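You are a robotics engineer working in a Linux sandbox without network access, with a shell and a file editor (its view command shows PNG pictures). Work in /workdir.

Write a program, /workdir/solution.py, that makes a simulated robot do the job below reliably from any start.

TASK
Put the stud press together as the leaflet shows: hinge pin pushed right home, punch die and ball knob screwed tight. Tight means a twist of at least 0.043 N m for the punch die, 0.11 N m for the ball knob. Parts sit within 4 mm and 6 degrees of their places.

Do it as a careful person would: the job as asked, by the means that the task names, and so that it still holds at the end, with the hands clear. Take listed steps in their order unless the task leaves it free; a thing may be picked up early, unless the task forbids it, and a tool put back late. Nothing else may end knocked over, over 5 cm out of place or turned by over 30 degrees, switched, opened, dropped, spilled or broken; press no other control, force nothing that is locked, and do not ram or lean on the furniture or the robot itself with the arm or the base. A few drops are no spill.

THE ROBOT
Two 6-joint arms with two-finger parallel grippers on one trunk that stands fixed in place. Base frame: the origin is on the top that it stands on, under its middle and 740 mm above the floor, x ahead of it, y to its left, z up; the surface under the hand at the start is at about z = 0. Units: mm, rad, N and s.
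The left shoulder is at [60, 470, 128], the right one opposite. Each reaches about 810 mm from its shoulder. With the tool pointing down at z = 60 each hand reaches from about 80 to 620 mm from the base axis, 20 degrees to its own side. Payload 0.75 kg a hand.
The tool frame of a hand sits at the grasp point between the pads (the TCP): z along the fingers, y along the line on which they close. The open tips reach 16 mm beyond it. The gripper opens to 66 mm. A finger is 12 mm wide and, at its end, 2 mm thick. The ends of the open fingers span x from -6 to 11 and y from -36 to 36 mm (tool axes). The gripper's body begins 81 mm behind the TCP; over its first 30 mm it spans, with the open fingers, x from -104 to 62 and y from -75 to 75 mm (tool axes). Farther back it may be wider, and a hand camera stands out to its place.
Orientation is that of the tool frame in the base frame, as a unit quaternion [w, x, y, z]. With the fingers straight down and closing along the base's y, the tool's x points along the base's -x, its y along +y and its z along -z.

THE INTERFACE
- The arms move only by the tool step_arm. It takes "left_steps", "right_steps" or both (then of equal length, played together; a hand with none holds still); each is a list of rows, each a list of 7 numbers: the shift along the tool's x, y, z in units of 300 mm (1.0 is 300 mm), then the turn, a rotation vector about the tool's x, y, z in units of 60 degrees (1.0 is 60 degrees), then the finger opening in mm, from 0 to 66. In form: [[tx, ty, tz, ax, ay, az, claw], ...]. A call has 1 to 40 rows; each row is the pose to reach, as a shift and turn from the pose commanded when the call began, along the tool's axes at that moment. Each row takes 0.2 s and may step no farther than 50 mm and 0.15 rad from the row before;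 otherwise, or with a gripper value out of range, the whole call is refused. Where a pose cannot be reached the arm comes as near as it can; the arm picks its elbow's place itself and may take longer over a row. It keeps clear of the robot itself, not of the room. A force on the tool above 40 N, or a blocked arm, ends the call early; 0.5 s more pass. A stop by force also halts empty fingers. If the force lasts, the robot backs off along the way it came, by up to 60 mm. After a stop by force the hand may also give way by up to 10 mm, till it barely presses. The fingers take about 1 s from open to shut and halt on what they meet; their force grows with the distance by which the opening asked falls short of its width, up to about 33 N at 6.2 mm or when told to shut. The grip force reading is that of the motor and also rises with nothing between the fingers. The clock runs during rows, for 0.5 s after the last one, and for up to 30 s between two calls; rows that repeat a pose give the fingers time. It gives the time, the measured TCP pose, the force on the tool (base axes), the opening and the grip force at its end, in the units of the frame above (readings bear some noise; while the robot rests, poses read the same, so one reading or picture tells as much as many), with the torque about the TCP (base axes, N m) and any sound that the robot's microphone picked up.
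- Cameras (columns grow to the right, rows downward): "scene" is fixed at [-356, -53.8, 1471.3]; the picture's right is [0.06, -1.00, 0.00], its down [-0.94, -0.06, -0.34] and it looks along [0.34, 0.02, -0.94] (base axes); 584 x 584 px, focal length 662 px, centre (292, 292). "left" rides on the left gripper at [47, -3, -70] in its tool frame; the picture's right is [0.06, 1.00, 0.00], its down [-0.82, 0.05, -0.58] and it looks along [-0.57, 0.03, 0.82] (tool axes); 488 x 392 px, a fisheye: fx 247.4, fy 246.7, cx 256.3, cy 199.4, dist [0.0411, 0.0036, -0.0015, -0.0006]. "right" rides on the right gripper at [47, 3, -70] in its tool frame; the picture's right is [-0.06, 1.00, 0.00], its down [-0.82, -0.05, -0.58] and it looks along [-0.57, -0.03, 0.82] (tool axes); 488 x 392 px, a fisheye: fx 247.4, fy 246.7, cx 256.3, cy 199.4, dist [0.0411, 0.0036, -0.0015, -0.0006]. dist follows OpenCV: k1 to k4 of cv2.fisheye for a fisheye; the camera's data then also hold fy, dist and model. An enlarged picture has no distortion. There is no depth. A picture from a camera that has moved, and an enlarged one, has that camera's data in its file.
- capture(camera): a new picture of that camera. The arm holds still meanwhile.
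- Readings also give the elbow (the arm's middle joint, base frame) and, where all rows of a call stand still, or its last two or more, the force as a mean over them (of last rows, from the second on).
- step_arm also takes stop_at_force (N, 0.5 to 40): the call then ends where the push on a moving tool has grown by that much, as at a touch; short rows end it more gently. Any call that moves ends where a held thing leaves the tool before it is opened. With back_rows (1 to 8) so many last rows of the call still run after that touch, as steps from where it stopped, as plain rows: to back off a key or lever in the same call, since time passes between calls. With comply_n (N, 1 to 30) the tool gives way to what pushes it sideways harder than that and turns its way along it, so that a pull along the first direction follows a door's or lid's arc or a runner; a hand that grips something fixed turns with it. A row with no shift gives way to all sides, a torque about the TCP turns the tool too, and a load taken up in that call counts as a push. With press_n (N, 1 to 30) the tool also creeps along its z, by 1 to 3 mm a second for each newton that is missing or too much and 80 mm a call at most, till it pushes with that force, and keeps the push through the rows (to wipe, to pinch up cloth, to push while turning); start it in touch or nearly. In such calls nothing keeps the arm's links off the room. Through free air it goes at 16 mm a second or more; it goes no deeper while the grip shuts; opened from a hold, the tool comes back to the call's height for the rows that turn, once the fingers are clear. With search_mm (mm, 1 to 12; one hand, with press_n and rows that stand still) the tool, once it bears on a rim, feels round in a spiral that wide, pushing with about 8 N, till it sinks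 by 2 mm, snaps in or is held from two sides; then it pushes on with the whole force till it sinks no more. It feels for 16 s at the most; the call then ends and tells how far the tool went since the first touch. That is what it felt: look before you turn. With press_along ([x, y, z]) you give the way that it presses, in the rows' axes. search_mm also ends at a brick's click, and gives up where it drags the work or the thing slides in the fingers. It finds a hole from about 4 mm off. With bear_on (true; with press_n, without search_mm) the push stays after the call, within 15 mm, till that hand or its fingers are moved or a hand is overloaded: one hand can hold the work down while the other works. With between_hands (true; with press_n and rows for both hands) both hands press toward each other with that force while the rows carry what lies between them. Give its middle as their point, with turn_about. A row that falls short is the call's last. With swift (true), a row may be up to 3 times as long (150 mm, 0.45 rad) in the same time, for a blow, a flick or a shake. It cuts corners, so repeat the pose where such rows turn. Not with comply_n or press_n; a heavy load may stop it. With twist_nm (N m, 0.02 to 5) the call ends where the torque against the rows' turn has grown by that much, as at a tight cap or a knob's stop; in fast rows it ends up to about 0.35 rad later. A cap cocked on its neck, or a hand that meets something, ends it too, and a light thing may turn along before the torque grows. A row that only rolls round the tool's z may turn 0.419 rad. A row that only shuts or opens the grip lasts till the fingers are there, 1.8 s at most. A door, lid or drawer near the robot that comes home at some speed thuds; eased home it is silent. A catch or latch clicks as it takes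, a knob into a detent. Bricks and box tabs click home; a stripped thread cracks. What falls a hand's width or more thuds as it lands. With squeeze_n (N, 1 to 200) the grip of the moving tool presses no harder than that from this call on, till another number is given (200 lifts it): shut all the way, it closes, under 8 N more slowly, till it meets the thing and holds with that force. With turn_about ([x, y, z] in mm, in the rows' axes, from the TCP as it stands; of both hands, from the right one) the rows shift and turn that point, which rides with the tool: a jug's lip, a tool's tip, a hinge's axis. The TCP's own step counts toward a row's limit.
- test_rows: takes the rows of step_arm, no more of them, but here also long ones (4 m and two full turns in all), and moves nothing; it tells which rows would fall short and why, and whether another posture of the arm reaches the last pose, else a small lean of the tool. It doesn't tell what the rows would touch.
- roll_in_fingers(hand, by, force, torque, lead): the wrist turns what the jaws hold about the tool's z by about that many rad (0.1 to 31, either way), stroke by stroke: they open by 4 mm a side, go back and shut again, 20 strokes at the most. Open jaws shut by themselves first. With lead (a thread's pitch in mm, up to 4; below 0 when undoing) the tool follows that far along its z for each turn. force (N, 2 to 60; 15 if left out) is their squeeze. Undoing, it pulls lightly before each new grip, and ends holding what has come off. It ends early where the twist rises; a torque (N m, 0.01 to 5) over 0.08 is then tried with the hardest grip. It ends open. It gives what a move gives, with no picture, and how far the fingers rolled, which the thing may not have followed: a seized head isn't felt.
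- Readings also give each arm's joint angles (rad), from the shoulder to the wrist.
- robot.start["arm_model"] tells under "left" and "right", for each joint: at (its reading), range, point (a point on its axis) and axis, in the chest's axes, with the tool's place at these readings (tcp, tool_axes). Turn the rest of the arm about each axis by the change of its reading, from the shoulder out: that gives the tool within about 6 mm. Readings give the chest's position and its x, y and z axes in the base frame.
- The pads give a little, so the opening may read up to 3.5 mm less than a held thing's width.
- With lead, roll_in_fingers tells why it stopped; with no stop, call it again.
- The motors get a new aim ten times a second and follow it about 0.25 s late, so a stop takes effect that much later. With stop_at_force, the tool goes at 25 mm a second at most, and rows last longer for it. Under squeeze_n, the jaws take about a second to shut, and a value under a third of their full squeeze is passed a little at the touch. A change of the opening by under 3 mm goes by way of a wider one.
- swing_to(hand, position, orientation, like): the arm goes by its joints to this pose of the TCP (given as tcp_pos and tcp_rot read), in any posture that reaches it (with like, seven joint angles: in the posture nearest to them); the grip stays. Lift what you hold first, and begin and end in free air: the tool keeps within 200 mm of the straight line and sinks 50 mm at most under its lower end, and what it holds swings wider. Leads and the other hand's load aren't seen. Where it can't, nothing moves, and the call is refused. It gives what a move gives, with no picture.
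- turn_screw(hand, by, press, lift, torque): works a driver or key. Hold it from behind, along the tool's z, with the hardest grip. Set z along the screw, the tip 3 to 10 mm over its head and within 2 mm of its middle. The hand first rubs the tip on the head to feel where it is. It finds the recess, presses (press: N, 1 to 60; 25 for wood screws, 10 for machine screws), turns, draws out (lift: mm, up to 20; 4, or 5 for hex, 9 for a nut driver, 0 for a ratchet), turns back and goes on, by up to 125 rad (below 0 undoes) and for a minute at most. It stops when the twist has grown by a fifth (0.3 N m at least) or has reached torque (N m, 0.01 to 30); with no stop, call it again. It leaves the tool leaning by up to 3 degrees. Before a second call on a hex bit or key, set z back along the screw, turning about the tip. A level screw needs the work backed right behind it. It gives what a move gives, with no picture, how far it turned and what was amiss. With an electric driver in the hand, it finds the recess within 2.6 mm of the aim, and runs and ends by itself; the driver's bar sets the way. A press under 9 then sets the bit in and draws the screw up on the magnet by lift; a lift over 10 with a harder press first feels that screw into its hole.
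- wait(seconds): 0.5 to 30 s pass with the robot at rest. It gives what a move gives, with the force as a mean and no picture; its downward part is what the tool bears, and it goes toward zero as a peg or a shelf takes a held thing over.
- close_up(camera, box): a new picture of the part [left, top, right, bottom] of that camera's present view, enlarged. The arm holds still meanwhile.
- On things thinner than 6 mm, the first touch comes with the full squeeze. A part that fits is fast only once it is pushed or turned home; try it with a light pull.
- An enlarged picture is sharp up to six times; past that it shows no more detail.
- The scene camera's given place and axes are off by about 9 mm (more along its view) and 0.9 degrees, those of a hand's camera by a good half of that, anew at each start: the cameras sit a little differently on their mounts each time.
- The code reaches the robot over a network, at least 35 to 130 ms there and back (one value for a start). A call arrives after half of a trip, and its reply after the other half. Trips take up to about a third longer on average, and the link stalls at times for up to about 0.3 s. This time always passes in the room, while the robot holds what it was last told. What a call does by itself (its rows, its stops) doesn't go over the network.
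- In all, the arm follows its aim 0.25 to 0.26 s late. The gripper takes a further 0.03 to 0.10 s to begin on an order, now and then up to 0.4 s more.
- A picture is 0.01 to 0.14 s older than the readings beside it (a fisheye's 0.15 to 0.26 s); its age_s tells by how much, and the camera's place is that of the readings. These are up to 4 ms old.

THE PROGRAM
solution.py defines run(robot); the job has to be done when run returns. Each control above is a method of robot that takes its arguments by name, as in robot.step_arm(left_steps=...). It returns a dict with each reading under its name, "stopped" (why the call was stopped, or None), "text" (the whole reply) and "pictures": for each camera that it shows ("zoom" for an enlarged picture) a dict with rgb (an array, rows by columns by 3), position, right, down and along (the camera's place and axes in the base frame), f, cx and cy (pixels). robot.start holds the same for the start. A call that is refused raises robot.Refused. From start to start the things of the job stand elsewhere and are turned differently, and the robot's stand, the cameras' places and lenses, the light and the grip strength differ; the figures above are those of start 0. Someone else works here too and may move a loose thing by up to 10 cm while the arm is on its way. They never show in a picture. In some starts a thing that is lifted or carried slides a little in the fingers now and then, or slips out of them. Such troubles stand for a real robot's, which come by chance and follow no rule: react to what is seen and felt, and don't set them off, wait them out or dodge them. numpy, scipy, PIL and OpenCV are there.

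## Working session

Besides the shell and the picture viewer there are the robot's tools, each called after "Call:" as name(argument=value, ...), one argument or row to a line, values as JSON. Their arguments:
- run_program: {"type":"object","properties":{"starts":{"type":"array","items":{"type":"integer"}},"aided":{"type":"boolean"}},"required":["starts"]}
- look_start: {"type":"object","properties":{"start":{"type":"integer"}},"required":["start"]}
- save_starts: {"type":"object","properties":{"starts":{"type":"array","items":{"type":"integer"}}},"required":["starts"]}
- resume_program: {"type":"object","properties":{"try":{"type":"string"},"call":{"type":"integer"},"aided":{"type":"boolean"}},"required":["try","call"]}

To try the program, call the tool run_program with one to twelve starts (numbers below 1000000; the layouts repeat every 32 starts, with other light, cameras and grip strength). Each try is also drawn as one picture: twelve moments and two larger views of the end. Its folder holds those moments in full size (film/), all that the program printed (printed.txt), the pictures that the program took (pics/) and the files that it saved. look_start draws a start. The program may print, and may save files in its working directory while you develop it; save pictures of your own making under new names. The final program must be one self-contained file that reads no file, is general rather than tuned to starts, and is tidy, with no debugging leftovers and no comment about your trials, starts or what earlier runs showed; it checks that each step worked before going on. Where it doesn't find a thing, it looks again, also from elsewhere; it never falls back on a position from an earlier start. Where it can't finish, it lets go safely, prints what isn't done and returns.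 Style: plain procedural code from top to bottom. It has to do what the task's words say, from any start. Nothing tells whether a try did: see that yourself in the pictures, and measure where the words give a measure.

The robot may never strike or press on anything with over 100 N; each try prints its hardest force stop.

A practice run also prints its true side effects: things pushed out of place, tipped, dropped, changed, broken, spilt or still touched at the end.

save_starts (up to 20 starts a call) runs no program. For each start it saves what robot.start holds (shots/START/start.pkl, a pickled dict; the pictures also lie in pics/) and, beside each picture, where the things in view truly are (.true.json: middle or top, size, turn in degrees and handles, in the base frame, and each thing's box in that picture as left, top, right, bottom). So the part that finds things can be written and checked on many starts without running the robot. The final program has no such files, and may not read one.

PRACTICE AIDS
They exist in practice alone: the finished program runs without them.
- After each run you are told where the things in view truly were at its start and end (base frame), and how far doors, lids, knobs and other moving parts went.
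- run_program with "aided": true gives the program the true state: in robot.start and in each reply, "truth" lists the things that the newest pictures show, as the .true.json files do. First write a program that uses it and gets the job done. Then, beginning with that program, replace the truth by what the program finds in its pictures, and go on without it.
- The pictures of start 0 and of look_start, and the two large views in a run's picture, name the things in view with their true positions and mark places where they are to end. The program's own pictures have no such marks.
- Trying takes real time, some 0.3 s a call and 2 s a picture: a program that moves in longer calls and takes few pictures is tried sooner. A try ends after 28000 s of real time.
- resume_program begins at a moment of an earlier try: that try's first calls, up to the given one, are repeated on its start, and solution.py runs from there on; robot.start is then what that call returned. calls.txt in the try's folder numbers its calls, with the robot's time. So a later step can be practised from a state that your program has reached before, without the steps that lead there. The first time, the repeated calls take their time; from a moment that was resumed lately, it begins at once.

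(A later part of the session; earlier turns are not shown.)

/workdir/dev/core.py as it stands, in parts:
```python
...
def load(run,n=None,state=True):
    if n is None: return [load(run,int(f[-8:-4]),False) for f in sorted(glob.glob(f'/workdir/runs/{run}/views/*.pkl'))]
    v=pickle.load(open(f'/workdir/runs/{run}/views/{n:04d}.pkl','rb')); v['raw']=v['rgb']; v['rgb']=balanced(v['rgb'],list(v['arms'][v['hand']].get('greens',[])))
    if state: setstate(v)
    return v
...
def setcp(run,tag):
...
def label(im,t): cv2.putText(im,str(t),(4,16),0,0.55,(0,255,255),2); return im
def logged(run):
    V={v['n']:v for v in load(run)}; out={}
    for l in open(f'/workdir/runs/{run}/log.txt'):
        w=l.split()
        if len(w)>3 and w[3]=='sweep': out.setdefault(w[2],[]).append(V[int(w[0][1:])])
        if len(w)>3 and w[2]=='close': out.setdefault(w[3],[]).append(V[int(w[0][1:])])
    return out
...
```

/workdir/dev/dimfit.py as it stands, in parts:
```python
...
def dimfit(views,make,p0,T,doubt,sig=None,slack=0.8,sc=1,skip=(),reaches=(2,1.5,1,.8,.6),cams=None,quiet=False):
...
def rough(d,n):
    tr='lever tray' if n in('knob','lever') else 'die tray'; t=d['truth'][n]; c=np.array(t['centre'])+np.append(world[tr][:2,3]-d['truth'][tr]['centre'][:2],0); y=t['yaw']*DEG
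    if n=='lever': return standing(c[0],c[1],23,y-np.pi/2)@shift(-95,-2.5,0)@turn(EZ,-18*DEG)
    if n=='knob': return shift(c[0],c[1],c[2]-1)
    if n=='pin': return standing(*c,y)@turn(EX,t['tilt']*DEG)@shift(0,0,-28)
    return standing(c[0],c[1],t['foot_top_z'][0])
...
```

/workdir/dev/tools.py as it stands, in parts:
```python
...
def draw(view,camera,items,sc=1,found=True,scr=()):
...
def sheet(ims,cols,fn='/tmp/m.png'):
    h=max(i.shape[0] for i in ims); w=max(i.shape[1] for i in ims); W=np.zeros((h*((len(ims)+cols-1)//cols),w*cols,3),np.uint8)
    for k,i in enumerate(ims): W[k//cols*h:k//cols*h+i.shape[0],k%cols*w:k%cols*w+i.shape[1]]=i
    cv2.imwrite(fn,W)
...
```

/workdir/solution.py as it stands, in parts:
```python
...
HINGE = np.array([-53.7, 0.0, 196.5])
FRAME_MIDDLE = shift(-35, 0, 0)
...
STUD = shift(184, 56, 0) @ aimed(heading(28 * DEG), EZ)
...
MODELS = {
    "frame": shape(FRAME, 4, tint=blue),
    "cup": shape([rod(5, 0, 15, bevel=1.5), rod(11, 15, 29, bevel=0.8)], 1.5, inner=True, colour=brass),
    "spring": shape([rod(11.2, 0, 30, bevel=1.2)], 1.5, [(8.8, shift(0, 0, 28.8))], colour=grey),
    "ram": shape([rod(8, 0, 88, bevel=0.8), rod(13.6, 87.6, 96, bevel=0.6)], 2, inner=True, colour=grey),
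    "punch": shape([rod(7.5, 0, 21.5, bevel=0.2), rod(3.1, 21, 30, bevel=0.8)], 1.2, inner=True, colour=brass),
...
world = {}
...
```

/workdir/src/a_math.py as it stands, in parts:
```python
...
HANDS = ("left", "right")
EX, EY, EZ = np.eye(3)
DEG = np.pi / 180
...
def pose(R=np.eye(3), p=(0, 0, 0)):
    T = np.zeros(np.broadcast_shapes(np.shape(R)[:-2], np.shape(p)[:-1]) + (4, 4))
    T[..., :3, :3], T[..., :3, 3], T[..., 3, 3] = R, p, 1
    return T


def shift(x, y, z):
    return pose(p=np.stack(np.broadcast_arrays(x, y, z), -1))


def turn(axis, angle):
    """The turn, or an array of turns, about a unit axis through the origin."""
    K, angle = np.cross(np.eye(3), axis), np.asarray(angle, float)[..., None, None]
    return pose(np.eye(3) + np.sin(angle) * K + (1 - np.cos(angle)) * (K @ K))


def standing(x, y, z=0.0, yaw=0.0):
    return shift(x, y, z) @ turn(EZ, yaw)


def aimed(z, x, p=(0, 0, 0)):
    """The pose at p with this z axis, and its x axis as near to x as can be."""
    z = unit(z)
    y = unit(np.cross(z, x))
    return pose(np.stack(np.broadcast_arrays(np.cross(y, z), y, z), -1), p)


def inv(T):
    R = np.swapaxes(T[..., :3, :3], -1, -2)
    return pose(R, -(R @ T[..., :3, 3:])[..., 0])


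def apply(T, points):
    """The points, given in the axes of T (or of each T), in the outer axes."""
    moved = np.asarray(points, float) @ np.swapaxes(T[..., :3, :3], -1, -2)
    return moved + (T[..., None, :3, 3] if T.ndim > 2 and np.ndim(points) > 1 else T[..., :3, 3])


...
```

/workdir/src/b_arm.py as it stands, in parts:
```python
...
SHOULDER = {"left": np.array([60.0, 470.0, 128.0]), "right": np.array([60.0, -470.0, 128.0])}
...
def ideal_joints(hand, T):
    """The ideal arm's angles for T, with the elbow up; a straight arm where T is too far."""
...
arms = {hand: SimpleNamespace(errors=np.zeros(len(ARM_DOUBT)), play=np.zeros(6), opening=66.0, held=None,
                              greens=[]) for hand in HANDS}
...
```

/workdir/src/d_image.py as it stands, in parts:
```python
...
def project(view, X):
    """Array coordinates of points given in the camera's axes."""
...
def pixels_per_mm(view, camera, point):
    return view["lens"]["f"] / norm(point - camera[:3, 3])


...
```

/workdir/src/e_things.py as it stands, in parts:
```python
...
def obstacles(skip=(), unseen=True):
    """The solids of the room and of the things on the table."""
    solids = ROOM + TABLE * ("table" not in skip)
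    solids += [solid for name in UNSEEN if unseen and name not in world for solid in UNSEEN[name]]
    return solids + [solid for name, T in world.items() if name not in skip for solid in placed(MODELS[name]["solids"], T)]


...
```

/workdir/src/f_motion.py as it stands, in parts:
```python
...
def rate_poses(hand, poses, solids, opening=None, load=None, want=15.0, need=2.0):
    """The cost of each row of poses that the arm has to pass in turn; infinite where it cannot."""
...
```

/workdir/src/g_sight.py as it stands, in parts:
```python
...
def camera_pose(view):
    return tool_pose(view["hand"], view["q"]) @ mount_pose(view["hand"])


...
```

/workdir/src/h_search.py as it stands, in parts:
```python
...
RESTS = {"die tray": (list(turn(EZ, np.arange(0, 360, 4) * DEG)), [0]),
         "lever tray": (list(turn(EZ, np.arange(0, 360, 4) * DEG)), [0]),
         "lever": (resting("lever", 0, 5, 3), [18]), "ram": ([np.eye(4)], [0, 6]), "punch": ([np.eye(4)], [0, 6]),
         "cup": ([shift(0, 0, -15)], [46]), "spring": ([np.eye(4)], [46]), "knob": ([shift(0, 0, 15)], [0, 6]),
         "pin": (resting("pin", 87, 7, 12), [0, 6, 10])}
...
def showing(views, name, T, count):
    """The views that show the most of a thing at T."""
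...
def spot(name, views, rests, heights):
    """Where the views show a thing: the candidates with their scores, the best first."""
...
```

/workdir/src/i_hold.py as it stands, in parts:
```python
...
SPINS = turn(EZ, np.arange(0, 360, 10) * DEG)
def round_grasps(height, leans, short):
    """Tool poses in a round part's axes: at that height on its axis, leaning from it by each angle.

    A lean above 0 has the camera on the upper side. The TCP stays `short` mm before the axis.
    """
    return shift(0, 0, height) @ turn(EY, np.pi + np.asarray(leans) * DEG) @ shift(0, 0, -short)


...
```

```bash
cd /workdir && cat dev/build.py dev/harness.py dev/tools.py dev/core.py dev/dimfit.py dev/t2.py dev/exp5.py dev/last.sh dev/mont.py; ls runs shots pics | head -100
```

```text
import glob,sys
s=''.join(open(f).read() for f in sorted(glob.glob('/workdir/src/[a-z]_*.py')))
if len(sys.argv)>1: s+=''.join(open(f'/workdir/dev/{n}.py').read() for n in ['tools','harness']+sys.argv[1:])
compile(s,'solution.py','exec'); open('/workdir/solution.py','w').write(s); print(len(s.split('\n')),'lines')

import sys,traceback
DEV=SimpleNamespace(n=0,t=0,truth={},views=[],last=None,t0=time.time())
def log(*a):
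    with open('log.txt','a') as f: print(f'[{DEV.n} {DEV.t:.0f}s]',*[np.round(x,2) if isinstance(x,(float,np.floating)) else x for x in a],file=f)
NAMES={'stud press frame':'frame','cup die':'cup','return spring':'spring','press lever':'lever','hinge pin':'pin','punch die':'punch','ball knob':'knob','stud press leaflet':'leaflet'}
def _note(r):
    for t in r.get('truth') or []: DEV.truth[NAMES.get(t['name'],t['name'])]=t
    if 't' in r: DEV.t=r['t']
    DEV.last=r
def extra(r): return [l for l in r['text'].split('\n') if l and not l.startswith(('left_','right_','chest','t:','left joints','right joints'))]
class Proxy:
    def __init__(s,r): s.r=r; s.start=r.start; s.Refused=r.Refused; _note(r.start)
    def __getattr__(s,k):
        def f(**kw):
            DEV.n+=1; r=getattr(s.r,k)(**kw); _note(r)
            if k not in('capture','close_up') and (extra(r) or r.get('stopped')): log('   >',k,{a:b for a,b in kw.items() if 'steps' not in a},r.get('stopped'),extra(r))
            return r
        return f
_as_view=as_view
def as_view(hand,picture):
    v=_as_view(hand,picture); v['n']=DEV.n
    os.makedirs('views',exist_ok=True)
    pickle.dump(dict(v,rgb=picture['rgb'],truth=dict(DEV.truth),world=dict(world),arms={h:dict(vars(a)) for h,a in arms.items()}),open(f'views/{DEV.n:04d}.pkl','wb'))
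    return v
def checkpoint(tag,**more):
    pickle.dump(dict(n=DEV.n,arms={h:vars(a) for h,a in arms.items()},world=world,survey=vars(survey),truth=DEV.truth,more=more,job=vars(job) if 'job' in globals() else {}),open(f'cp_{tag}.pkl','wb')); log('CHECKPOINT',tag,'call',DEV.n,'real',round(time.time()-DEV.t0))
def restore(path):
    d=pickle.load(open(path,'rb')); DEV.n=d['n']; DEV.truth=d['truth']
    for h in HANDS: vars(arms[h]).update(d['arms'][h])
    world.clear(); world.update(d['world']); vars(survey).update(d['survey'])
    if 'job' in globals(): vars(job).update(d['job'])
    return d['more']
def begin(robot):
    link.robot=Proxy(robot)
    if 'left_tcp_pos' in robot.start: take_readings(robot.start)
def truth(*names):
    link.robot.capture(camera='scene'); F=world.get('frame',np.eye(4))
    log('TRUTH',[(n,DEV.truth[n]['centre'],'in frame',apply(inv(F),DEV.truth[n]['centre']).round(1).tolist(),DEV.truth[n]['yaw'],DEV.truth[n]['tilt']) for n in names if n in DEV.truth])
def st(h,tag='',ref=None):
    a=arms[h]; T=tool_pose(h); F=world['frame']
    log(tag,h[0],'tcp(frame)',apply(inv(F),T[:3,3]).round(1),'lag',(offset(T,tool_pose(h,a.goal))*[1,1,1,57,57,57]).round(1),'F',(a.force@F[:3,:3]).round(1),'T',(a.torque@F[:3,:3]).round(2),'gap',a.gap,a.squeeze)
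def true_frame():
    t=DEV.truth['frame']; return standing(*t['centre'][:2],0,(t['yaw']-90)*DEG)@inv(FRAME_MIDDLE)
def truth_world(hand,names=None):
    S=SHOULDER[hand]; a=azimuth((world['frame']@FRAME_MIDDLE)[:3,3]-S)-azimuth(np.array(DEV.truth['frame']['centre'])-S)
    M=shift(*S)@turn(EZ,a)@shift(*-S)
    for n,t in DEV.truth.items():
        if n=='frame' or (names and n not in names): continue
        c=t['centre']; y=t['yaw']*DEG
        if n in('die tray','lever tray'): T=standing(c[0],c[1],0,y+np.pi/2)
        elif n=='leaflet': T=standing(c[0],c[1],0,y+np.pi/2)@shift(-96,0,0)
        elif n=='lever': T=standing(c[0],c[1],23,y-np.pi/2)@shift(-95,-2.5,0)@turn(EZ,-18*DEG)
        elif n=='knob': T=shift(c[0],c[1],c[2]-1)
        elif n=='pin': T=standing(*c,y)@turn(EX,t['tilt']*DEG)@shift(0,0,-28)
        else: T=standing(c[0],c[1],t['foot_top_z'][0])
        world[n]=M@T
def watch(h,point,elev=(5,25),dist=(150,220),r=50,direction=None):
    poses,cost=viewpoints(h,point,dist,elev,600,14)
    eyes=(poses@CAMERA)[:,:3,3]; S=surroundings(h,['table'])
    for i,e in enumerate(eyes):
        if (ray_depth(S,e,point+np.array([[0,0,0],[0,0,10],[0,0,-5.]]))<1-22/norm(e-point)).any(): cost[i]+=50
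        if direction is not None: cost[i]+=20*angle_between(e-point,direction)
    go_to_best(h,poses,cost,rest=2); return peek(h,point,r)
def peek(h,point,r=50):
    return zoom(h,point,r)
def start(robot,cp=None):
    begin(robot)
    S=pickle.load(open(os.path.dirname(cp)+'/lens.pkl','rb')) if cp else {h:{k:v for k,v in robot.start['pictures'][h].items() if k!='rgb'} for h in HANDS}
    DEV.lens=S; pickle.dump(S,open('lens.pkl','wb'))
    if cp:
        m=restore(cp)
        for h in HANDS: arms[h].lens,arms[h].size={k:S[h][k] for k in ("f", "fy", "cx", "cy", "dist", "model")},np.array([488,392])
        return m
    for h in HANDS: as_view(h,robot.start['pictures'][h])
def report(h):
    log(h,'offs',(arms[h].errors[JOINT_LINKS]*57.3).round(2),'mount',(arms[h].errors[-6:]*[1,1,1,57,57,57]).round(1),'frame err',(offset(true_frame(),world['frame'])[[0,1,5]]*[1,1,57]).round(1) if 'frame' in DEV.truth else '',[(round(float(s['share']),2),round(float(s['misfit']),1)) for s in survey.sightings if s['hand']==h])
import pickle,os,time
np.set_printoptions(precision=2,suppress=True,linewidth=170)
def draw(view,camera,items,sc=1,found=True,scr=()):
    im=np.clip(view['rgb'],0,255).astype(np.uint8)[...,::-1].copy(); im=cv2.resize(im,None,fx=sc,fy=sc,interpolation=cv2.INTER_CUBIC)
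    for model,T in items:
        P,_,_=contour(model,apply(inv(T),camera[:3,3])); uv=project(view,apply(inv(camera)@T,P))
        if found:
            m,r,s,e=edge_terms(view,camera,model,T,3,scr)
            for u in e[s>0.15]: cv2.circle(im,tuple(np.round(((u+.5)*sc-.5)*8).astype(int)),6,(0,255,0),-1,cv2.LINE_AA,3)
        for u in uv[in_picture(view,uv)]: cv2.circle(im,tuple(np.round(((u+.5)*sc-.5)*8).astype(int)),5,(0,0,255),-1,cv2.LINE_AA,3)
    return im
def sheet(ims,cols,fn='/tmp/m.png'):
    h=max(i.shape[0] for i in ims); w=max(i.shape[1] for i in ims); W=np.zeros((h*((len(ims)+cols-1)//cols),w*cols,3),np.uint8)
    for k,i in enumerate(ims): W[k//cols*h:k//cols*h+i.shape[0],k%cols*w:k%cols*w+i.shape[1]]=i
    cv2.imwrite(fn,W)
def toview(pic): return dict(rgb=cv2.GaussianBlur(pic['rgb'].astype(np.float32),(0,0),0.6),lens={k:v for k,v in pic.items() if k!='rgb'})
def campose(pic): return pose(np.stack([pic['right'],pic['down'],pic['along']],1),pic['position'])
def rect(view,C,O,U,V,ur,vr,sc=4,grid=10):
    u=np.arange(ur[0],ur[1],1/sc); v=np.arange(vr[1],vr[0],-1/sc); uu,vv=np.meshgrid(u,v)
    X=np.array(O)+uu[...,None]*np.array(U)+vv[...,None]*np.array(V)
    m=project(view,apply(inv(C),X)).astype(np.float32); im=cv2.remap(np.clip(view['rgb'],0,255).astype(np.uint8)[...,::-1].copy(),m,None,cv2.INTER_CUBIC)
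    o=im.copy()
    for g in range(int(np.ceil(ur[0]/grid))*grid,int(ur[1]),grid):
        x=int((g-ur[0])*sc); cv2.line(o,(x,0),(x,9999),(0,255,255),1)
        if g%(2*grid)==0: [cv2.putText(i,str(g),(x+2,12),0,0.4,(0,0,255),1) for i in (im,o)]
    for g in range(int(np.ceil(vr[0]/grid))*grid,int(vr[1]),grid):
        y=int((vr[1]-g)*sc); cv2.line(o,(0,y),(9999,y),(0,255,255),1)
        if g%(2*grid)==0: [cv2.putText(i,str(g),(2,y-2),0,0.4,(0,0,255),1) for i in (im,o)]
    return cv2.addWeighted(im,0.75,o,0.25,0)
import glob,pickle,sys,time,os,json
for _f in sorted(glob.glob('/workdir/src/[a-z]_*.py')): exec(compile(open(_f).read(),_f,'exec'))
exec(open('/workdir/dev/tools.py').read())
def load(run,n=None,state=True):
    if n is None: return [load(run,int(f[-8:-4]),False) for f in sorted(glob.glob(f'/workdir/runs/{run}/views/*.pkl'))]
    v=pickle.load(open(f'/workdir/runs/{run}/views/{n:04d}.pkl','rb')); v['raw']=v['rgb']; v['rgb']=balanced(v['rgb'],list(v['arms'][v['hand']].get('greens',[])))
    if state: setstate(v)
    return v
def setstate(v):
    for h in HANDS: vars(arms[h]).update(v['arms'][h])
    world.clear(); world.update(v['world'])
def setcp(run,tag):
    d=pickle.load(open(f'/workdir/runs/{run}/cp_{tag}.pkl','rb'))
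    for h in HANDS: vars(arms[h]).update(d['arms'][h])
    world.clear(); world.update(d['world']); vars(survey).update(d['survey'])
    if 'job' in globals(): vars(job).update(d['job'])
    if int(run[:3])<=15:
        for g in survey.sightings: g['pose']=g['pose']@shift(0,0,-1.8)
        adjust()
    return d
def tframe(v): t=v['truth']['frame']; return standing(*t['centre'][:2],0,(t['yaw']-90)*DEG)@inv(FRAME_MIDDLE)
def label(im,t): cv2.putText(im,str(t),(4,16),0,0.55,(0,255,255),2); return im
def logged(run):
    V={v['n']:v for v in load(run)}; out={}
    for l in open(f'/workdir/runs/{run}/log.txt'):
        w=l.split()
        if len(w)>3 and w[3]=='sweep': out.setdefault(w[2],[]).append(V[int(w[0][1:])])
        if len(w)>3 and w[2]=='close': out.setdefault(w[3],[]).append(V[int(w[0][1:])])
    return out
def pic(v,sc=1,t=''): return label(cv2.resize(np.clip(v['rgb'],0,255).astype(np.uint8)[...,::-1].copy(),None,fx=sc,fy=sc,interpolation=cv2.INTER_AREA),t)
exec(open('/workdir/dev/core.py').read())
def dimfit(views,make,p0,T,doubt,sig=None,slack=0.8,sc=1,skip=(),reaches=(2,1.5,1,.8,.6),cams=None,quiet=False):
    from scipy.spatial import cKDTree
    p=np.array(p0,float); cams=cams or [camera_pose(v) for v in views]; S=[screens(v,skip) for v in views]; T0=T
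    sig=np.ones(len(p))*1.5 if sig is None else np.array(sig,float); K=len(views); own=np.zeros((K,3))
    for reach in reaches:
        m=make(*p); n=len(p); N=n+6+3*K; ms=[make(*(p+.1*np.eye(n)[j])) for j in range(n)]
        A=np.diag(np.r_[1/sig**2,[0]*6,[slack**-2]*3*K]); A[n:n+6,n:n+6]=np.linalg.inv(doubt); b=A@np.r_[np.array(p0)-p,offset(T,T0),-own.ravel()]; rs=[]
        for k,(v,c) in enumerate(zip(views,cams)):
            Tk=shift(*own[k])@T; scale=pixels_per_mm(v,c,apply(T,m['middle'])); px=int(np.clip(reach*scale,2,24)+.5)
            miss,rate,sure,e=edge_terms(v,c,m,Tk,px,S[k])
            if len(miss)<5: continue
            def cont(mm):
                P,al,out=contour(mm,apply(inv(Tk),c[:3,3])); X=inv(c)@Tk
                uv=project(v,apply(X,P)); run=project(v,apply(X,P+.1*al))-uv; st=project(v,apply(X,P+.1*out))-uv
                nn=unit(np.stack([-run[:,1],run[:,0]],1)); nn*=np.sign((nn*st).sum(1))[:,None]; return uv,nn
            uv,nn=cont(m); i0=cKDTree(uv).query(e)[1]; u0,n0=uv[i0],nn[i0]; J=np.zeros((len(miss),N))
            for j in range(n):
                u1,n1=cont(ms[j]); i1=cKDTree(np.hstack([u1,n1*20])).query(np.hstack([u0,n0*20]))[1]
                J[:,j]=((u1[i1]-u0)*n1[i1]).sum(1)/.1
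            ok=np.abs(J).max(1)<1.6*scale
            J[:,n:n+6]=rate; J[:,n+6+3*k:n+9+3*k]=rate[:,:3]; w=ok*sure/(1+(miss/(px/3))**2)**1.5; w*=min(1,60/(w.sum()+1e-9))
            A+=(J*w[:,None]).T@J; b+=J.T@(w*miss); rs.append(round(float(np.sqrt((w*miss**2).sum()/(w.sum()+1e-9))),1))
        x=np.linalg.solve(A,b); p+=x[:n]; T=nudge(T,x[n:n+6]); own+=x[n+6:].reshape(-1,3)
    if not quiet: print('p',p,'rms',rs,'T',T[:3,3],T[:3,2],'own',np.abs(own).max().round(1))
    m=make(*p); return [draw(v,c,[(m,shift(*own[k])@T)],sc,scr=S[k]) for k,(v,c) in enumerate(zip(views,cams))],T,p
def rough(d,n):
    tr='lever tray' if n in('knob','lever') else 'die tray'; t=d['truth'][n]; c=np.array(t['centre'])+np.append(world[tr][:2,3]-d['truth'][tr]['centre'][:2],0); y=t['yaw']*DEG
    if n=='lever': return standing(c[0],c[1],23,y-np.pi/2)@shift(-95,-2.5,0)@turn(EZ,-18*DEG)
    if n=='knob': return shift(c[0],c[1],c[2]-1)
    if n=='pin': return standing(*c,y)@turn(EX,t['tilt']*DEG)@shift(0,0,-28)
    return standing(c[0],c[1],t['foot_top_z'][0])
UP=np.diag([6,6,1,1e-3,1e-3,1e-3])**2; FLAT=np.diag([6,6,1,3e-3,3e-3,.1])**2; FREE=np.diag([6,6,4,.15,.15,.15])**2
exec(open('/workdir/dev/dimfit.py').read())
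for s in map(int,sys.argv[2:]):
    d=setcp(f'015_start{s}','seen'); G=logged(f'015_start{s}'); ref={n:rough(d,n) for n in RESTS if 'tray' not in n}; ref.update({n:world.pop(n) for n in('die tray','lever tray')}); K=int(sys.argv[1])
    print('start',s,end=': '); t=time.time()
    for n in ('die tray','cup','spring','ram','punch','pin','lever tray','lever','knob'):
        vs=G['right' if n in('lever tray','lever','knob') else 'left'][:K]; r=spot(n,vs,*RESTS[n]); m=MODELS[n]['middle']
        e=[norm(apply(k[3],m)-apply(ref[n],m))+20*angle_between(k[3][:3,2],ref[n][:3,2]) for k in r]
        good=[k for k,x in zip(r,e) if x<9]; bad=[k for k,x in zip(r,e) if x>=9]
        f=lambda k: '%d*%d'%(k[0][1]*100,k[0][2]*100) if k else '-'
        print(n[:3],f(good),'/',f(bad),'' if e and e[0]<9 else 'XX',end='| ')
        if good: world[n]=good[0][3]
    print(round(time.time()-t))
def run(robot):
    start(robot); park('right'); find_frame('left')
    for h in HANDS: study_frame(h,6); report(h); park(h)
    truth(); checkpoint('cal')
    Y=list(turn(EZ,np.arange(0,360,4)*DEG))
    for h,tr,names in (('left','die tray',('pin','punch','ram','spring','cup')),('right','lever tray',('knob','lever'))):
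        views=[]
        for k in range(8 if h=='left' else 6):
            log(h,'sweep',sweep(h,views,h))
            if k==3:
                sc,T=plan_search(tr,views,Y,1)[0]
                world[tr],_,sh=fit_edges(views,[camera_pose(v) for v in views],[screens(v) for v in views],MODELS[tr],T,np.diag([3,3,1,.003,.003,.04])**2,[4,3,2,1.2],1.0); log(tr,sc,sh)
        for n in names:
            c=np.array(DEV.truth[n]['centre'])+np.append(world[tr][:2,3]-DEV.truth[tr]['centre'][:2],0)
            for el in ((40,60),(62,85)):
                try: watch(h,c,el,(240,280) if n=='lever' else (170,210),{'lever':125,'ram':65}.get(n,45)); log('close',n)
                except Setback as e: log(n,e)
        park(h)
    truth(); checkpoint('seen')
#!/bin/bash
# last.sh [n zooms] : log + montage of last zooms of newest run
R=$(ls -d /workdir/runs/* | tail -1); echo $R; cut -c1-${3:-330} $R/log.txt
F=$(ls $R/pics/*zoom.png 2>/dev/null | tail -${1:-6}); [ -n "$F" ] && python3 /workdir/dev/mont.py /tmp/m.png ${2:-3} 0.9 $F
#!/usr/bin/env python3
"""mont.py out cols [scale] files... : contact sheet with file names"""
import sys,os
from PIL import Image, ImageDraw
out=sys.argv[1]; cols=int(sys.argv[2]); sc=float(sys.argv[3]); fs=sys.argv[4:]
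ims=[Image.open(f).convert('RGB') for f in fs]
ims=[i.resize((int(i.width*sc),int(i.height*sc)),Image.LANCZOS) for i in ims]
w=max(i.width for i in ims); h=max(i.height for i in ims)
W=Image.new('RGB',(cols*w,((len(ims)+cols-1)//cols)*h))
for k,(i,f) in enumerate(zip(ims,fs)):
    ImageDraw.Draw(i).text((3,3),os.path.basename(f)[:-4],fill=(255,255,0)); W.paste(i,((k%cols)*w,(k//cols)*h))
W.save(out)
pics:

runs:
002_start0
003_start0
004_start0
004_start32
004_start64
005_start0
005_start32
006_start0
007_start0
008_start0
009_start0
009_start5
009_start9
010_start5
010_start9
011_start15
011_start2
012_start2
013_start2
014_start0
014_start1
014_start12
014_start13
014_start14
014_start15
014_start3
014_start4
014_start5
014_start6
014_start8
014_start9
015_start0
015_start10
015_start11
015_start12
015_start13
015_start14
015_start5
015_start6
015_start7
015_start8

shots:
0
1
10
11
12
13
14
15
2
3
4
5
6
7
8
9
```

```bash
cd /workdir && ls start0/pics runs/013_start2 runs/013_start2/pics | head -80; ls /tmp/*.png; cat shots/0/pics/*scene.true.json | head -c 3000
```

```text
runs/013_start2:
calls.txt
film
film.png
lens.pkl
log.txt
pics
printed.txt
solution.py
views

runs/013_start2/pics:
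047_zoom.json
047_zoom.png
049_zoom.json
049_zoom.png
052_zoom.json
052_zoom.png
055_zoom.json
055_zoom.png
057_zoom.json
057_zoom.png
060_zoom.json
060_zoom.png
062_zoom.json
062_zoom.png
065_zoom.json
065_zoom.png
067_zoom.json
067_zoom.png
070_zoom.json
070_zoom.png
072_zoom.json
072_zoom.png
073_left.json
073_left.png
076_zoom.json
076_zoom.png
077_left.json
077_left.png
079_zoom.json
079_zoom.png
080_left.json
080_left.png
084_zoom.json
084_zoom.png
087_zoom.json
087_zoom.png
089_zoom.json
089_zoom.png
091_zoom.json
091_zoom.png
092_right.json
092_right.png
093_zoom.json
093_zoom.png
094_zoom.json
094_zoom.png
097_zoom.json
097_zoom.png
098_right.json
098_right.png
099_zoom.json
099_zoom.png
100_zoom.json
100_zoom.png
102_zoom.json
102_zoom.png
103_right.json
103_right.png
104_zoom.json
104_zoom.png
105_zoom.json
105_zoom.png
108_zoom.json
108_zoom.png
109_right.json
109_right.png
111_zoom.json
111_zoom.png
/tmp/f.png
/tmp/m.png
/tmp/m0.png
/tmp/m1.png
/tmp/m2.png
{"time_s": 0.0, "things": [{"name": "stud press frame", "centre": [172.0, 24.0, 105.0], "size": [104.0, 180.0, 211.0], "yaw": -98.0, "tilt": 0, "foot_top_z": [0.0, 211.0], "box": [246, 241, 300, 310]}, {"name": "cup die", "centre": [100.0, 295.0, 46.0], "size": [22.0, 22.0, 29.0], "yaw": -90.0, "tilt": 0, "foot_top_z": [31.0, 60.0], "box": [146, 304, 156, 315]}, {"name": "return spring", "centre": [100.0, 225.0, 61.0], "size": [23.0, 22.0, 30.0], "yaw": -90.0, "tilt": 0, "foot_top_z": [46.0, 76.0], "box": [175, 303, 187, 317]}, {"name": "ram", "centre": [-11.0, 99.0, 48.0], "size": [27.0, 27.0, 96.0], "yaw": 8.0, "tilt": 0, "foot_top_z": [0.0, 96.0], "box": [225, 353, 239, 370]}, {"name": "press lever", "centre": [138.0, -178.0, 23.0], "size": [10.0, 59.0, 215.0], "yaw": -77.0, "tilt": 90, "foot_top_z": [18.0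, 28.0], "box": [341, 263, 371, 353]}, {"name": "hinge pin", "centre": [160.0, 144.0, 7.0], "size": [16.0, 16.0, 56.0], "yaw": 156.0, "tilt": 84, "foot_top_z": [-7.0, 21.0], "box": [211, 289, 233, 303]}, {"name": "punch die", "centre": [44.0, 302.0, 21.0], "size": [15.0, 15.0, 30.0], "yaw": -42.0, "tilt": 0, "foot_top_z": [6.0, 36.0], "box": [144, 333, 152, 342]}, {"name": "ball knob", "centre": [-62.0, -168.0, 15.0], "size": [33.0, 33.0, 31.0], "yaw": 93.0, "tilt": 134, "foot_top_z": [-13.0, 43.0], "box": [345, 386, 360, 401]}, {"name": "die tray", "centre": [115.0, 260.0, 29.0], "size": [160.0, 225.0, 58.0], "yaw": -90.0, "tilt": 0, "foot_top_z": [0.0, 58.0], "box": [130, 264, 209, 359]}, {"name": "stud press leaflet", "centre": [403.0, 102.0, 133.0], "size": [420.0, 193.0, 265.0], "yaw": -90.0, "tilt": 0, "foot_top_z": [0.0, 265.0], "box": [143, 121, 338, 242]}]}
```

View /workdir/start0/pics/000_scene.png

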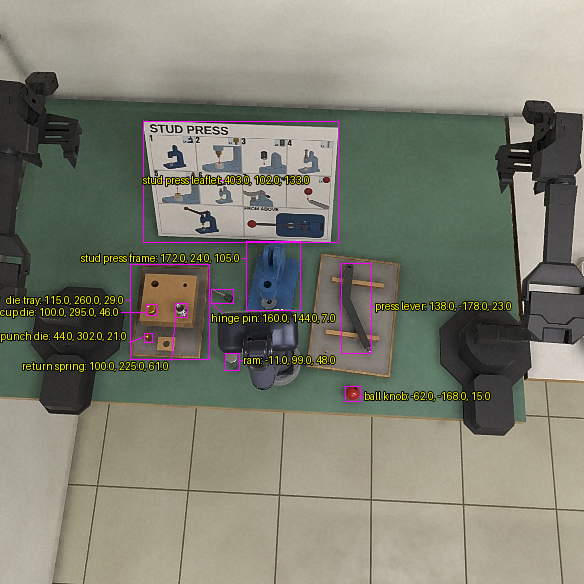

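```bash
cd /workdir && ls runs/002_start0/pics runs/003_start0/pics; python3 dev/mont.py /tmp/m.png 4 0.6 runs/002_start0/pics/*zoom.png
```

```text
runs/002_start0/pics:
000_left.json
000_left.png
000_right.json
000_right.png
000_scene.json
000_scene.png
001_zoom.json
001_zoom.png
002_zoom.json
002_zoom.png
003_zoom.json
003_zoom.png
004_zoom.json
004_zoom.png
005_zoom.json
005_zoom.png
006_zoom.json
006_zoom.png
007_zoom.json
007_zoom.png
008_zoom.json
008_zoom.png

runs/003_start0/pics:
000_left.json
000_left.png
000_right.json
000_right.png
000_scene.json
000_scene.png
053_left.json
053_left.png
057_left.json
057_left.png
058_right.json
058_right.png
059_scene.json
059_scene.png
```

View /tmp/m.png

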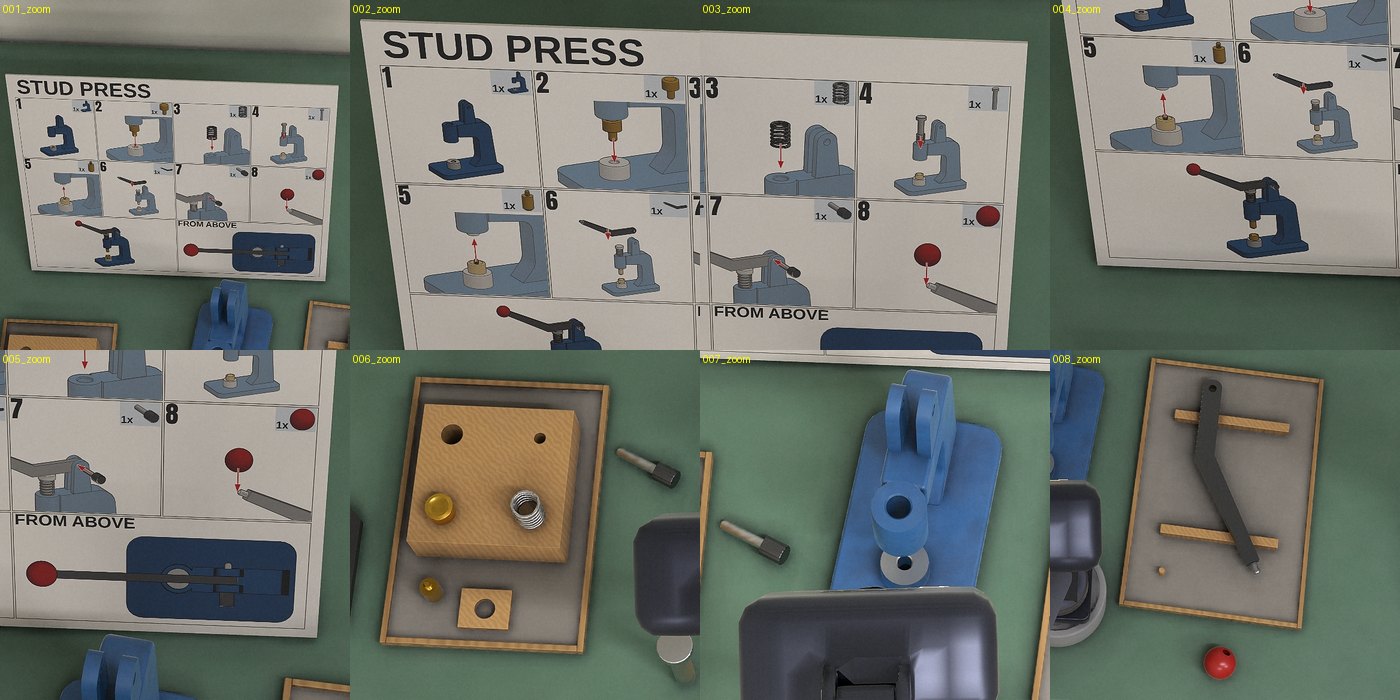

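```bash
cd /workdir && cat > dev/reach.py <<'EOF'
exec(open('/workdir/dev/core.py').read())
for h in HANDS: arms[h].q=ideal_joints(h,aimed(-EZ,-EX,(300,SHOULDER[h][1],350))); arms[h].gap=66
world['leaflet']=standing(307,0); world['die tray']=standing(115,240); world['lever tray']=standing(120,-210)
LEV=pose(np.stack([EX,EZ,-EY],1),HINGE)
def best(h,place,grasps,ways,opening,spins=SPINS):
    out=[]
    for g in grasps:
        T=place@spins[:,None]@shift(0,0,np.array(ways))@g
        c=rate_poses(h,T,obstacles(),opening,want=15,need=1); out.append(c.min())
    return np.round(out,1)
for cx in (160,200):
  for F in (0,-30,-45,-60,-75,-90):
    Fr=world['frame']=standing(cx,10,0,F*DEG)@inv(FRAME_MIDDLE)
    print(cx,F,'axis',Fr[:2,3].round())
    print('  cup L',best('left',Fr@shift(0,0,20),round_grasps(24,[-50,-60],10),[0,20],32),'punch L',best('left',Fr@shift(0,0,70),round_grasps(10,[-65,-75,-85],8),[0,-14],26),'R',best('right',Fr@shift(0,0,70),round_grasps(10,[-65,-75,-85],8),[0,-14],26),
      'roll ram L/R',[best(h,Fr@shift(0,0,92),round_grasps(92,[0],8),[0,30],36) for h in HANDS],'ram L',best('left',Fr@shift(0,0,92),round_grasps(92,[0,30,50,-30,-50],8),[0,95],36))
    g=[shift(95,10,0)@turn(EZ,30*DEG)@turn(EZ,a)@turn(EY,b*DEG)@turn(EX,np.pi)@shift(0,0,-6) for a in (0,np.pi) for b in (-25,0,25)]
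    print('  lever R',best('right',Fr@LEV,g,[0],32,np.eye(4)[None]),'pin L',best('left',Fr@aimed(EY,EX,HINGE-23*EY),round_grasps(48,[90,60,30,0,-90,-60],8),[0,45],26),'knob R',best('right',Fr@LEV@STUD,round_grasps(14,[0],0),[0,40],45))
EOF
python3 dev/reach.py
```

```text
160 0 axis [195.  10.]
  cup L [20.  19.7] punch L [17.2 11.3  9.1] R [17.2 11.3  8.4] roll ram L/R [array([1.5]), array([3.5])] ram L [inf 0.6 0.7 0.4 0.7]
  lever R [inf 1.3 1.1 0.8 1.3 inf] pin L [15.6 18.6 32.9 19.6 21.3 20.1] knob R [inf]
160 -30 axis [190.  -7.]
  cup L [20.  19.7] punch L [17.1 11.3  7. ] R [17.1 11.3  7.1] roll ram L/R [array([2.6]), array([1.6])] ram L [inf 1.5 0.8 1.2 0.8]
  lever R [1.  3.6 3.1 3.1 3.9 1.4] pin L [15.7 18.9 20.8 18.2 16.  19. ] knob R [11.7]
160 -45 axis [185. -15.]
  cup L [20.  19.7] punch L [17.1 11.3  7.5] R [17.2 11.3 11.4] roll ram L/R [array([3.9]), array([1.2])] ram L [inf 1.1 1.8 0.8 1.8]
  lever R [ 0.9  1.  14.3 14.6  2.   2.8] pin L [15.7 18.9 20.8 18.1 15.9 19. ] knob R [0.4]
160 -60 axis [178. -20.]
  cup L [20.  19.6] punch L [17.1 11.2  7. ] R [17.1 11.2 10.4] roll ram L/R [array([5.2]), array([0.8])] ram L [inf 3.7 5.  0.7 4.9]
  lever R [0.8 0.8 0.9 7.  7.6 7.5] pin L [15.8 19.  20.8  inf 15.9 18.9] knob R [0.4]
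160 -75 axis [169. -24.]
  cup L [20.  19.6] punch L [ inf 20.5  inf] R [17.1 11.2 12.8] roll ram L/R [array([5.8]), array([0.6])] ram L [ inf 15.4 13.2  0.5 13.2]
  lever R [inf inf 0.7 inf inf inf] pin L [15.9 19.3 22.1  inf 15.9 19.2] knob R [0.4]
160 -90 axis [160. -25.]
  cup L [20.3 19.6] punch L [inf inf inf] R [17.  11.2 11.8] roll ram L/R [array([5.5]), array([0.5])] ram L [ inf  8.6 12.   0.6 11.6]
  lever R [inf inf inf inf inf inf] pin L [16.3 20.   inf  inf 16.1 19.8] knob R [7.1]
200 0 axis [235.  10.]
  cup L [20.1 19.8] punch L [17.2 11.4 10.6] R [17.2 11.4  9.8] roll ram L/R [array([2.3]), array([8.7])] ram L [inf 0.9 0.7 0.6 0.7]
  lever R [inf 1.2 1.1 0.8 1.2 inf] pin L [15.6 18.6 26.7 18.4 20.6 19.8] knob R [inf]
200 -30 axis [230.  -7.]
  cup L [20.1 19.8] punch L [17.2 11.4 10.3] R [17.2 11.4  7.6] roll ram L/R [array([6.4]), array([2.4])] ram L [inf 1.7 1.1 1.4 1.1]
  lever R [ 1.1 12.3  2.3  2.2 12.6  1.4] pin L [15.7 18.9 20.8 18.2 16.  19. ] knob R [inf]
200 -45 axis [225. -15.]
  cup L [20.1 19.7] punch L [17.2 11.3  8.4] R [17.2 11.3  7.1] roll ram L/R [array([9.3]), array([1.7])] ram L [inf 1.3 2.8 0.9 2.7]
  lever R [0.9 1.1 inf inf 1.5 2.1] pin L [15.8 18.9 20.8  inf 15.9 19. ] knob R [1.4]
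200 -60 axis [218. -20.]
  cup L [20.  19.7] punch L [ inf 20.5  inf] R [17.2 11.3  8. ] roll ram L/R [array([11.6]), array([1.3])] ram L [inf 7.9 7.6 0.6 7.5]
  lever R [0.8 0.8 2.2 4.2 6.  6.5] pin L [16.  19.  20.8  inf 16.  18.9] knob R [0.4]
200 -75 axis [209. -24.]
  cup L [29.4  inf] punch L [inf inf inf] R [17.2 11.2  7.2] roll ram L/R [array([12.4]), array([1.])] ram L [ inf 16.4 20.9  0.5 14.8]
  lever R [ inf  0.7  0.8  inf 12.7  inf] pin L [16.2 19.8  inf  inf 16.2 19.6] knob R [0.4]
200 -90 axis [200. -25.]
  cup L [inf inf] punch L [ inf 20.6  inf] R [17.2 11.3  8. ] roll ram L/R [array([11.2]), array([0.9])] ram L [inf 4.4 9.8 0.7 9.5]
  lever R [inf inf 3.4 inf inf inf] pin L [16.4 20.1  inf  inf 16.2 20.4] knob R [2.8]
```

```bash
cd /workdir && python3 - <<'EOF'
import json,glob
for s in range(16):
    d=json.load(open(glob.glob(f'shots/{s}/pics/*scene.true.json')[0]))
    print(s,' | '.join(f"{t['name'].replace('stud press ','')[:7]} {t['centre'][0]:.0f},{t['centre'][1]:.0f} y{t['yaw']:.0f}"+(f" t{t['tilt']}" if t['name'] in('hinge pin','ball knob') else '') for t in d['things'] if t['name'] not in('cup die','return spring','press lever')))
EOF
```

```text
0 frame 172,24 y-98 | ram -11,99 y8 | hinge p 160,144 y156 t84 | punch d 44,302 y-42 | ball kn -62,-168 y93 t134 | die tra 115,260 y-90 | leaflet 403,102 y-90
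1 frame 184,-27 y-87 | ram 39,261 y15 | hinge p 194,58 y-98 t84 | punch d 103,302 y-75 | ball kn -14,-104 y12 t0 | leaflet 462,24 y-89 | lever t 183,-211 y-90 | die tra 198,255 y-85
2 frame 240,11 y162 | ram 27,89 y13 | hinge p 300,152 y8 t84 | punch d 92,27 y168 | ball kn -6,-203 y-150 t0 | leaflet 438,10 y-88 | lever t 165,-205 y-90 | die tra 165,210 y-90
3 frame 227,-16 y-93 | ram 89,139 y-67 | hinge p 255,87 y120 t84 | punch d 98,192 y105 | ball kn -17,-257 y74 t0 | leaflet 451,-32 y-89 | die tra 157,225 y-93 | lever t 179,-198 y-85
4 frame 178,-10 y110 | ram -3,139 y59 | hinge p 197,91 y-116 t84 | punch d 152,321 y99 | ball kn 23,-80 y-112 t0 | die tra 165,210 y-90 | leaflet 461,14 y-92 | lever t 188,-245 y-87
5 frame 204,35 y-103 | ram 248,331 y147 | hinge p 243,206 y171 t90 | punch d 100,306 y-19 | ball kn 11,-128 y28 t0 | die tra 158,282 y-87 | leaflet 462,78 y-88
6 frame 209,-1 y92 | ram 142,141 y79 | hinge p 188,162 y-86 t84 | punch d 75,109 y-179 | ball kn -13,-94 y119 t0 | leaflet 461,-12 y-89 | die tra 161,231 y-94 | lever t 184,-231 y-95
7 frame 235,-1 y-95 | ram 287,224 y97 | hinge p 280,114 y123 t84 | punch d 39,169 y-63 | ball kn -1,-93 y20 t0 | leaflet 460,-52 y-93 | die tra 165,210 y-90 | lever t 182,-204 y-96
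8 frame 215,7 y-96 | ram 128,120 y-81 | hinge p 186,143 y86 t84 | punch d 180,405 y-123 | ball kn 13,-102 y-113 t0 | die tra 164,210 y-89 | leaflet 447,-21 y-90 | lever t 150,-267 y-77
9 frame 149,8 y153 | ram 27,168 y-159 | hinge p 262,198 y-40 t84 | punch d -1,266 y160 | ball kn -1,-179 y-100 t0 | die tra 102,235 y-85 | leaflet 414,41 y-89 | lever t 88,-250 y-100
10 frame 180,8 y-156 | ram 43,155 y154 | hinge p 318,197 y129 t84 | punch d 52,305 y31 | ball kn -10,-86 y72 t0 | die tra 165,210 y-90 | lever t 183,-244 y-84 | leaflet 447,7 y-89
11 frame 241,51 y-91 | ram 317,182 y-154 | hinge p 258,236 y-68 t90 | punch d 99,293 y-150 | ball kn -13,-106 y143 t0 | die tra 147,270 y-93 | leaflet 460,75 y-91
12 frame 230,49 y88 | ram 2,270 y-70 | hinge p 202,157 y-75 t77 | punch d 7,183 y9 | ball kn -15,-192 y115 t0 | die tra 172,233 y-92 | leaflet 460,14 y-89 | lever t 179,-198 y-85
13 frame 213,10 y173 | ram 193,386 y-1 | hinge p 252,152 y158 t90 | punch d 74,243 y81 | ball kn -15,-174 y77 t0 | leaflet 454,75 y-98 | die tra 165,210 y-90 | lever t 170,-211 y-89
14 frame 189,40 y96 | ram 165,378 y92 | hinge p 159,118 y123 t97 | punch d 13,180 y-64 | ball kn 86,-83 y160 t0 | leaflet 458,26 y-90 | die tra 165,210 y-90 | lever t 188,-269 y-91
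15 frame 218,15 y-15 | ram 216,298 y-73 | hinge p 284,225 y97 t101 | punch d 105,178 y31 | ball kn 90,-19 y-90 t0 | leaflet 447,-96 y-94 | die tra 165,210 y-90 | lever t 153,-234 y-88
```

```bash
cd /workdir && cat > dev/t3.py <<'EOF'
exec(open('/workdir/dev/dimfit.py').read())
ims=[]
for s in map(int,sys.argv[1:]):
    d=setcp(f'015_start{s}','seen'); G=logged(f'015_start{s}'); ref=rough(d,'pin'); vs=G['left'][:6]
    for n in ('cup','spring','ram','punch'): world[n]=spot(n,vs,*RESTS[n])[0][3]
    r=spot('pin',vs,*RESTS['pin']); m=MODELS['pin']['middle']
    print(s,'ref',apply(ref,m),ref[:3,2]); [print('   %.2f %.2f'%k[1:3],apply(k[3],m),k[3][:3,2]) for k in r]
    for v in showing(vs,'pin',ref,3)+G['pin']:
        c=camera_pose(v); im=draw(v,c,[(MODELS['pin'],r[0][3])],2,found=False); u=project(v,apply(inv(c),apply(ref,m)))*2; h=int(90*pixels_per_mm(v,c,ref[:3,3]))
        ims.append(label(cv2.resize(cv2.getRectSubPix(im,(2*h,2*h),tuple(map(float,u))),(270,270)),s))
sheet(ims,5)
EOF
python3 dev/t3.py 0 8 10 12 14
```

```text
0 ref [147.03 144.94   7.08] [0.4  0.91 0.1 ]
   0.33 0.74 [150.75 143.25   7.69] [-0.44 -0.88  0.17]
   0.29 0.48 [206.67 307.63  18.73] [0.03 0.96 0.27]
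   0.28 0.39 [208.88 311.51  13.96] [0.06 0.97 0.25]
   0.29 0.34 [190.21 192.2   16.16] [ 0.98 -0.   -0.2 ]
   0.31 0.29 [191.34 303.59  19.87] [-0.02  0.98  0.2 ]
8 ref [185.01 143.03  13.08] [ 0.99 -0.07  0.1 ]
   0.26 0.47 [245.66 142.27  13.91] [ 1.    0.02 -0.05]
   0.31 0.34 [ 88.52 230.98  20.31] [ 0.96 -0.06  0.27]
   0.26 0.38 [ 57.39 259.74  10.51] [0.02 0.99 0.15]
   0.27 0.30 [-58.44 156.05   3.37] [-0.03 -0.97  0.23]
   0.25 0.22 [-55.59 258.54  10.65] [0.04 0.92 0.4 ]
10 ref [316.08 202.25   7.08] [0.77 0.63 0.1 ]
   0.29 0.46 [265.17 268.37  16.85] [-0.03  0.97  0.26]
   0.35 0.40 [231.98 280.38  14.7 ] [1. 0. 0.]
   0.31 0.40 [265.37 262.86  15.41] [ 0.01  1.   -0.07]
   0.30 0.31 [253.88 262.93  20.06] [-0.    1.   -0.04]
   0.30 0.30 [ 95.76 231.7   13.61] [0.96 0.08 0.28]
12 ref [202.56 157.99  16.18] [-0.94 -0.25  0.22]
   0.31 0.41 [243.66 299.73  11.32] [ 0.97 -0.11  0.22]
   0.31 0.40 [278.31 277.55  12.93] [0.06 1.   0.02]
   0.28 0.37 [166.92 303.25  10.94] [-0.99  0.02 -0.12]
   0.30 0.34 [100.78 258.72  11.11] [ 1.   -0.05  0.03]
   0.31 0.27 [264.39 276.59  16.69] [ 0.06  1.   -0.01]
14 ref [154.68 120.37  10.9 ] [ 0.83  0.54 -0.12]
   0.29 0.42 [ 88.69 234.12  14.62] [ 1.   -0.01  0.05]
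   0.27 0.43 [270.79 259.86  11.52] [-0.1   0.99  0.06]
   0.27 0.43 [ 56.69 161.77  19.41] [-0.05 -0.93  0.37]
   0.30 0.38 [231.69 280.78  11.77] [ 0.99 -0.1   0.03]
   0.27 0.37 [254.77 258.79   8.66] [ 0.01  1.   -0.04]
```

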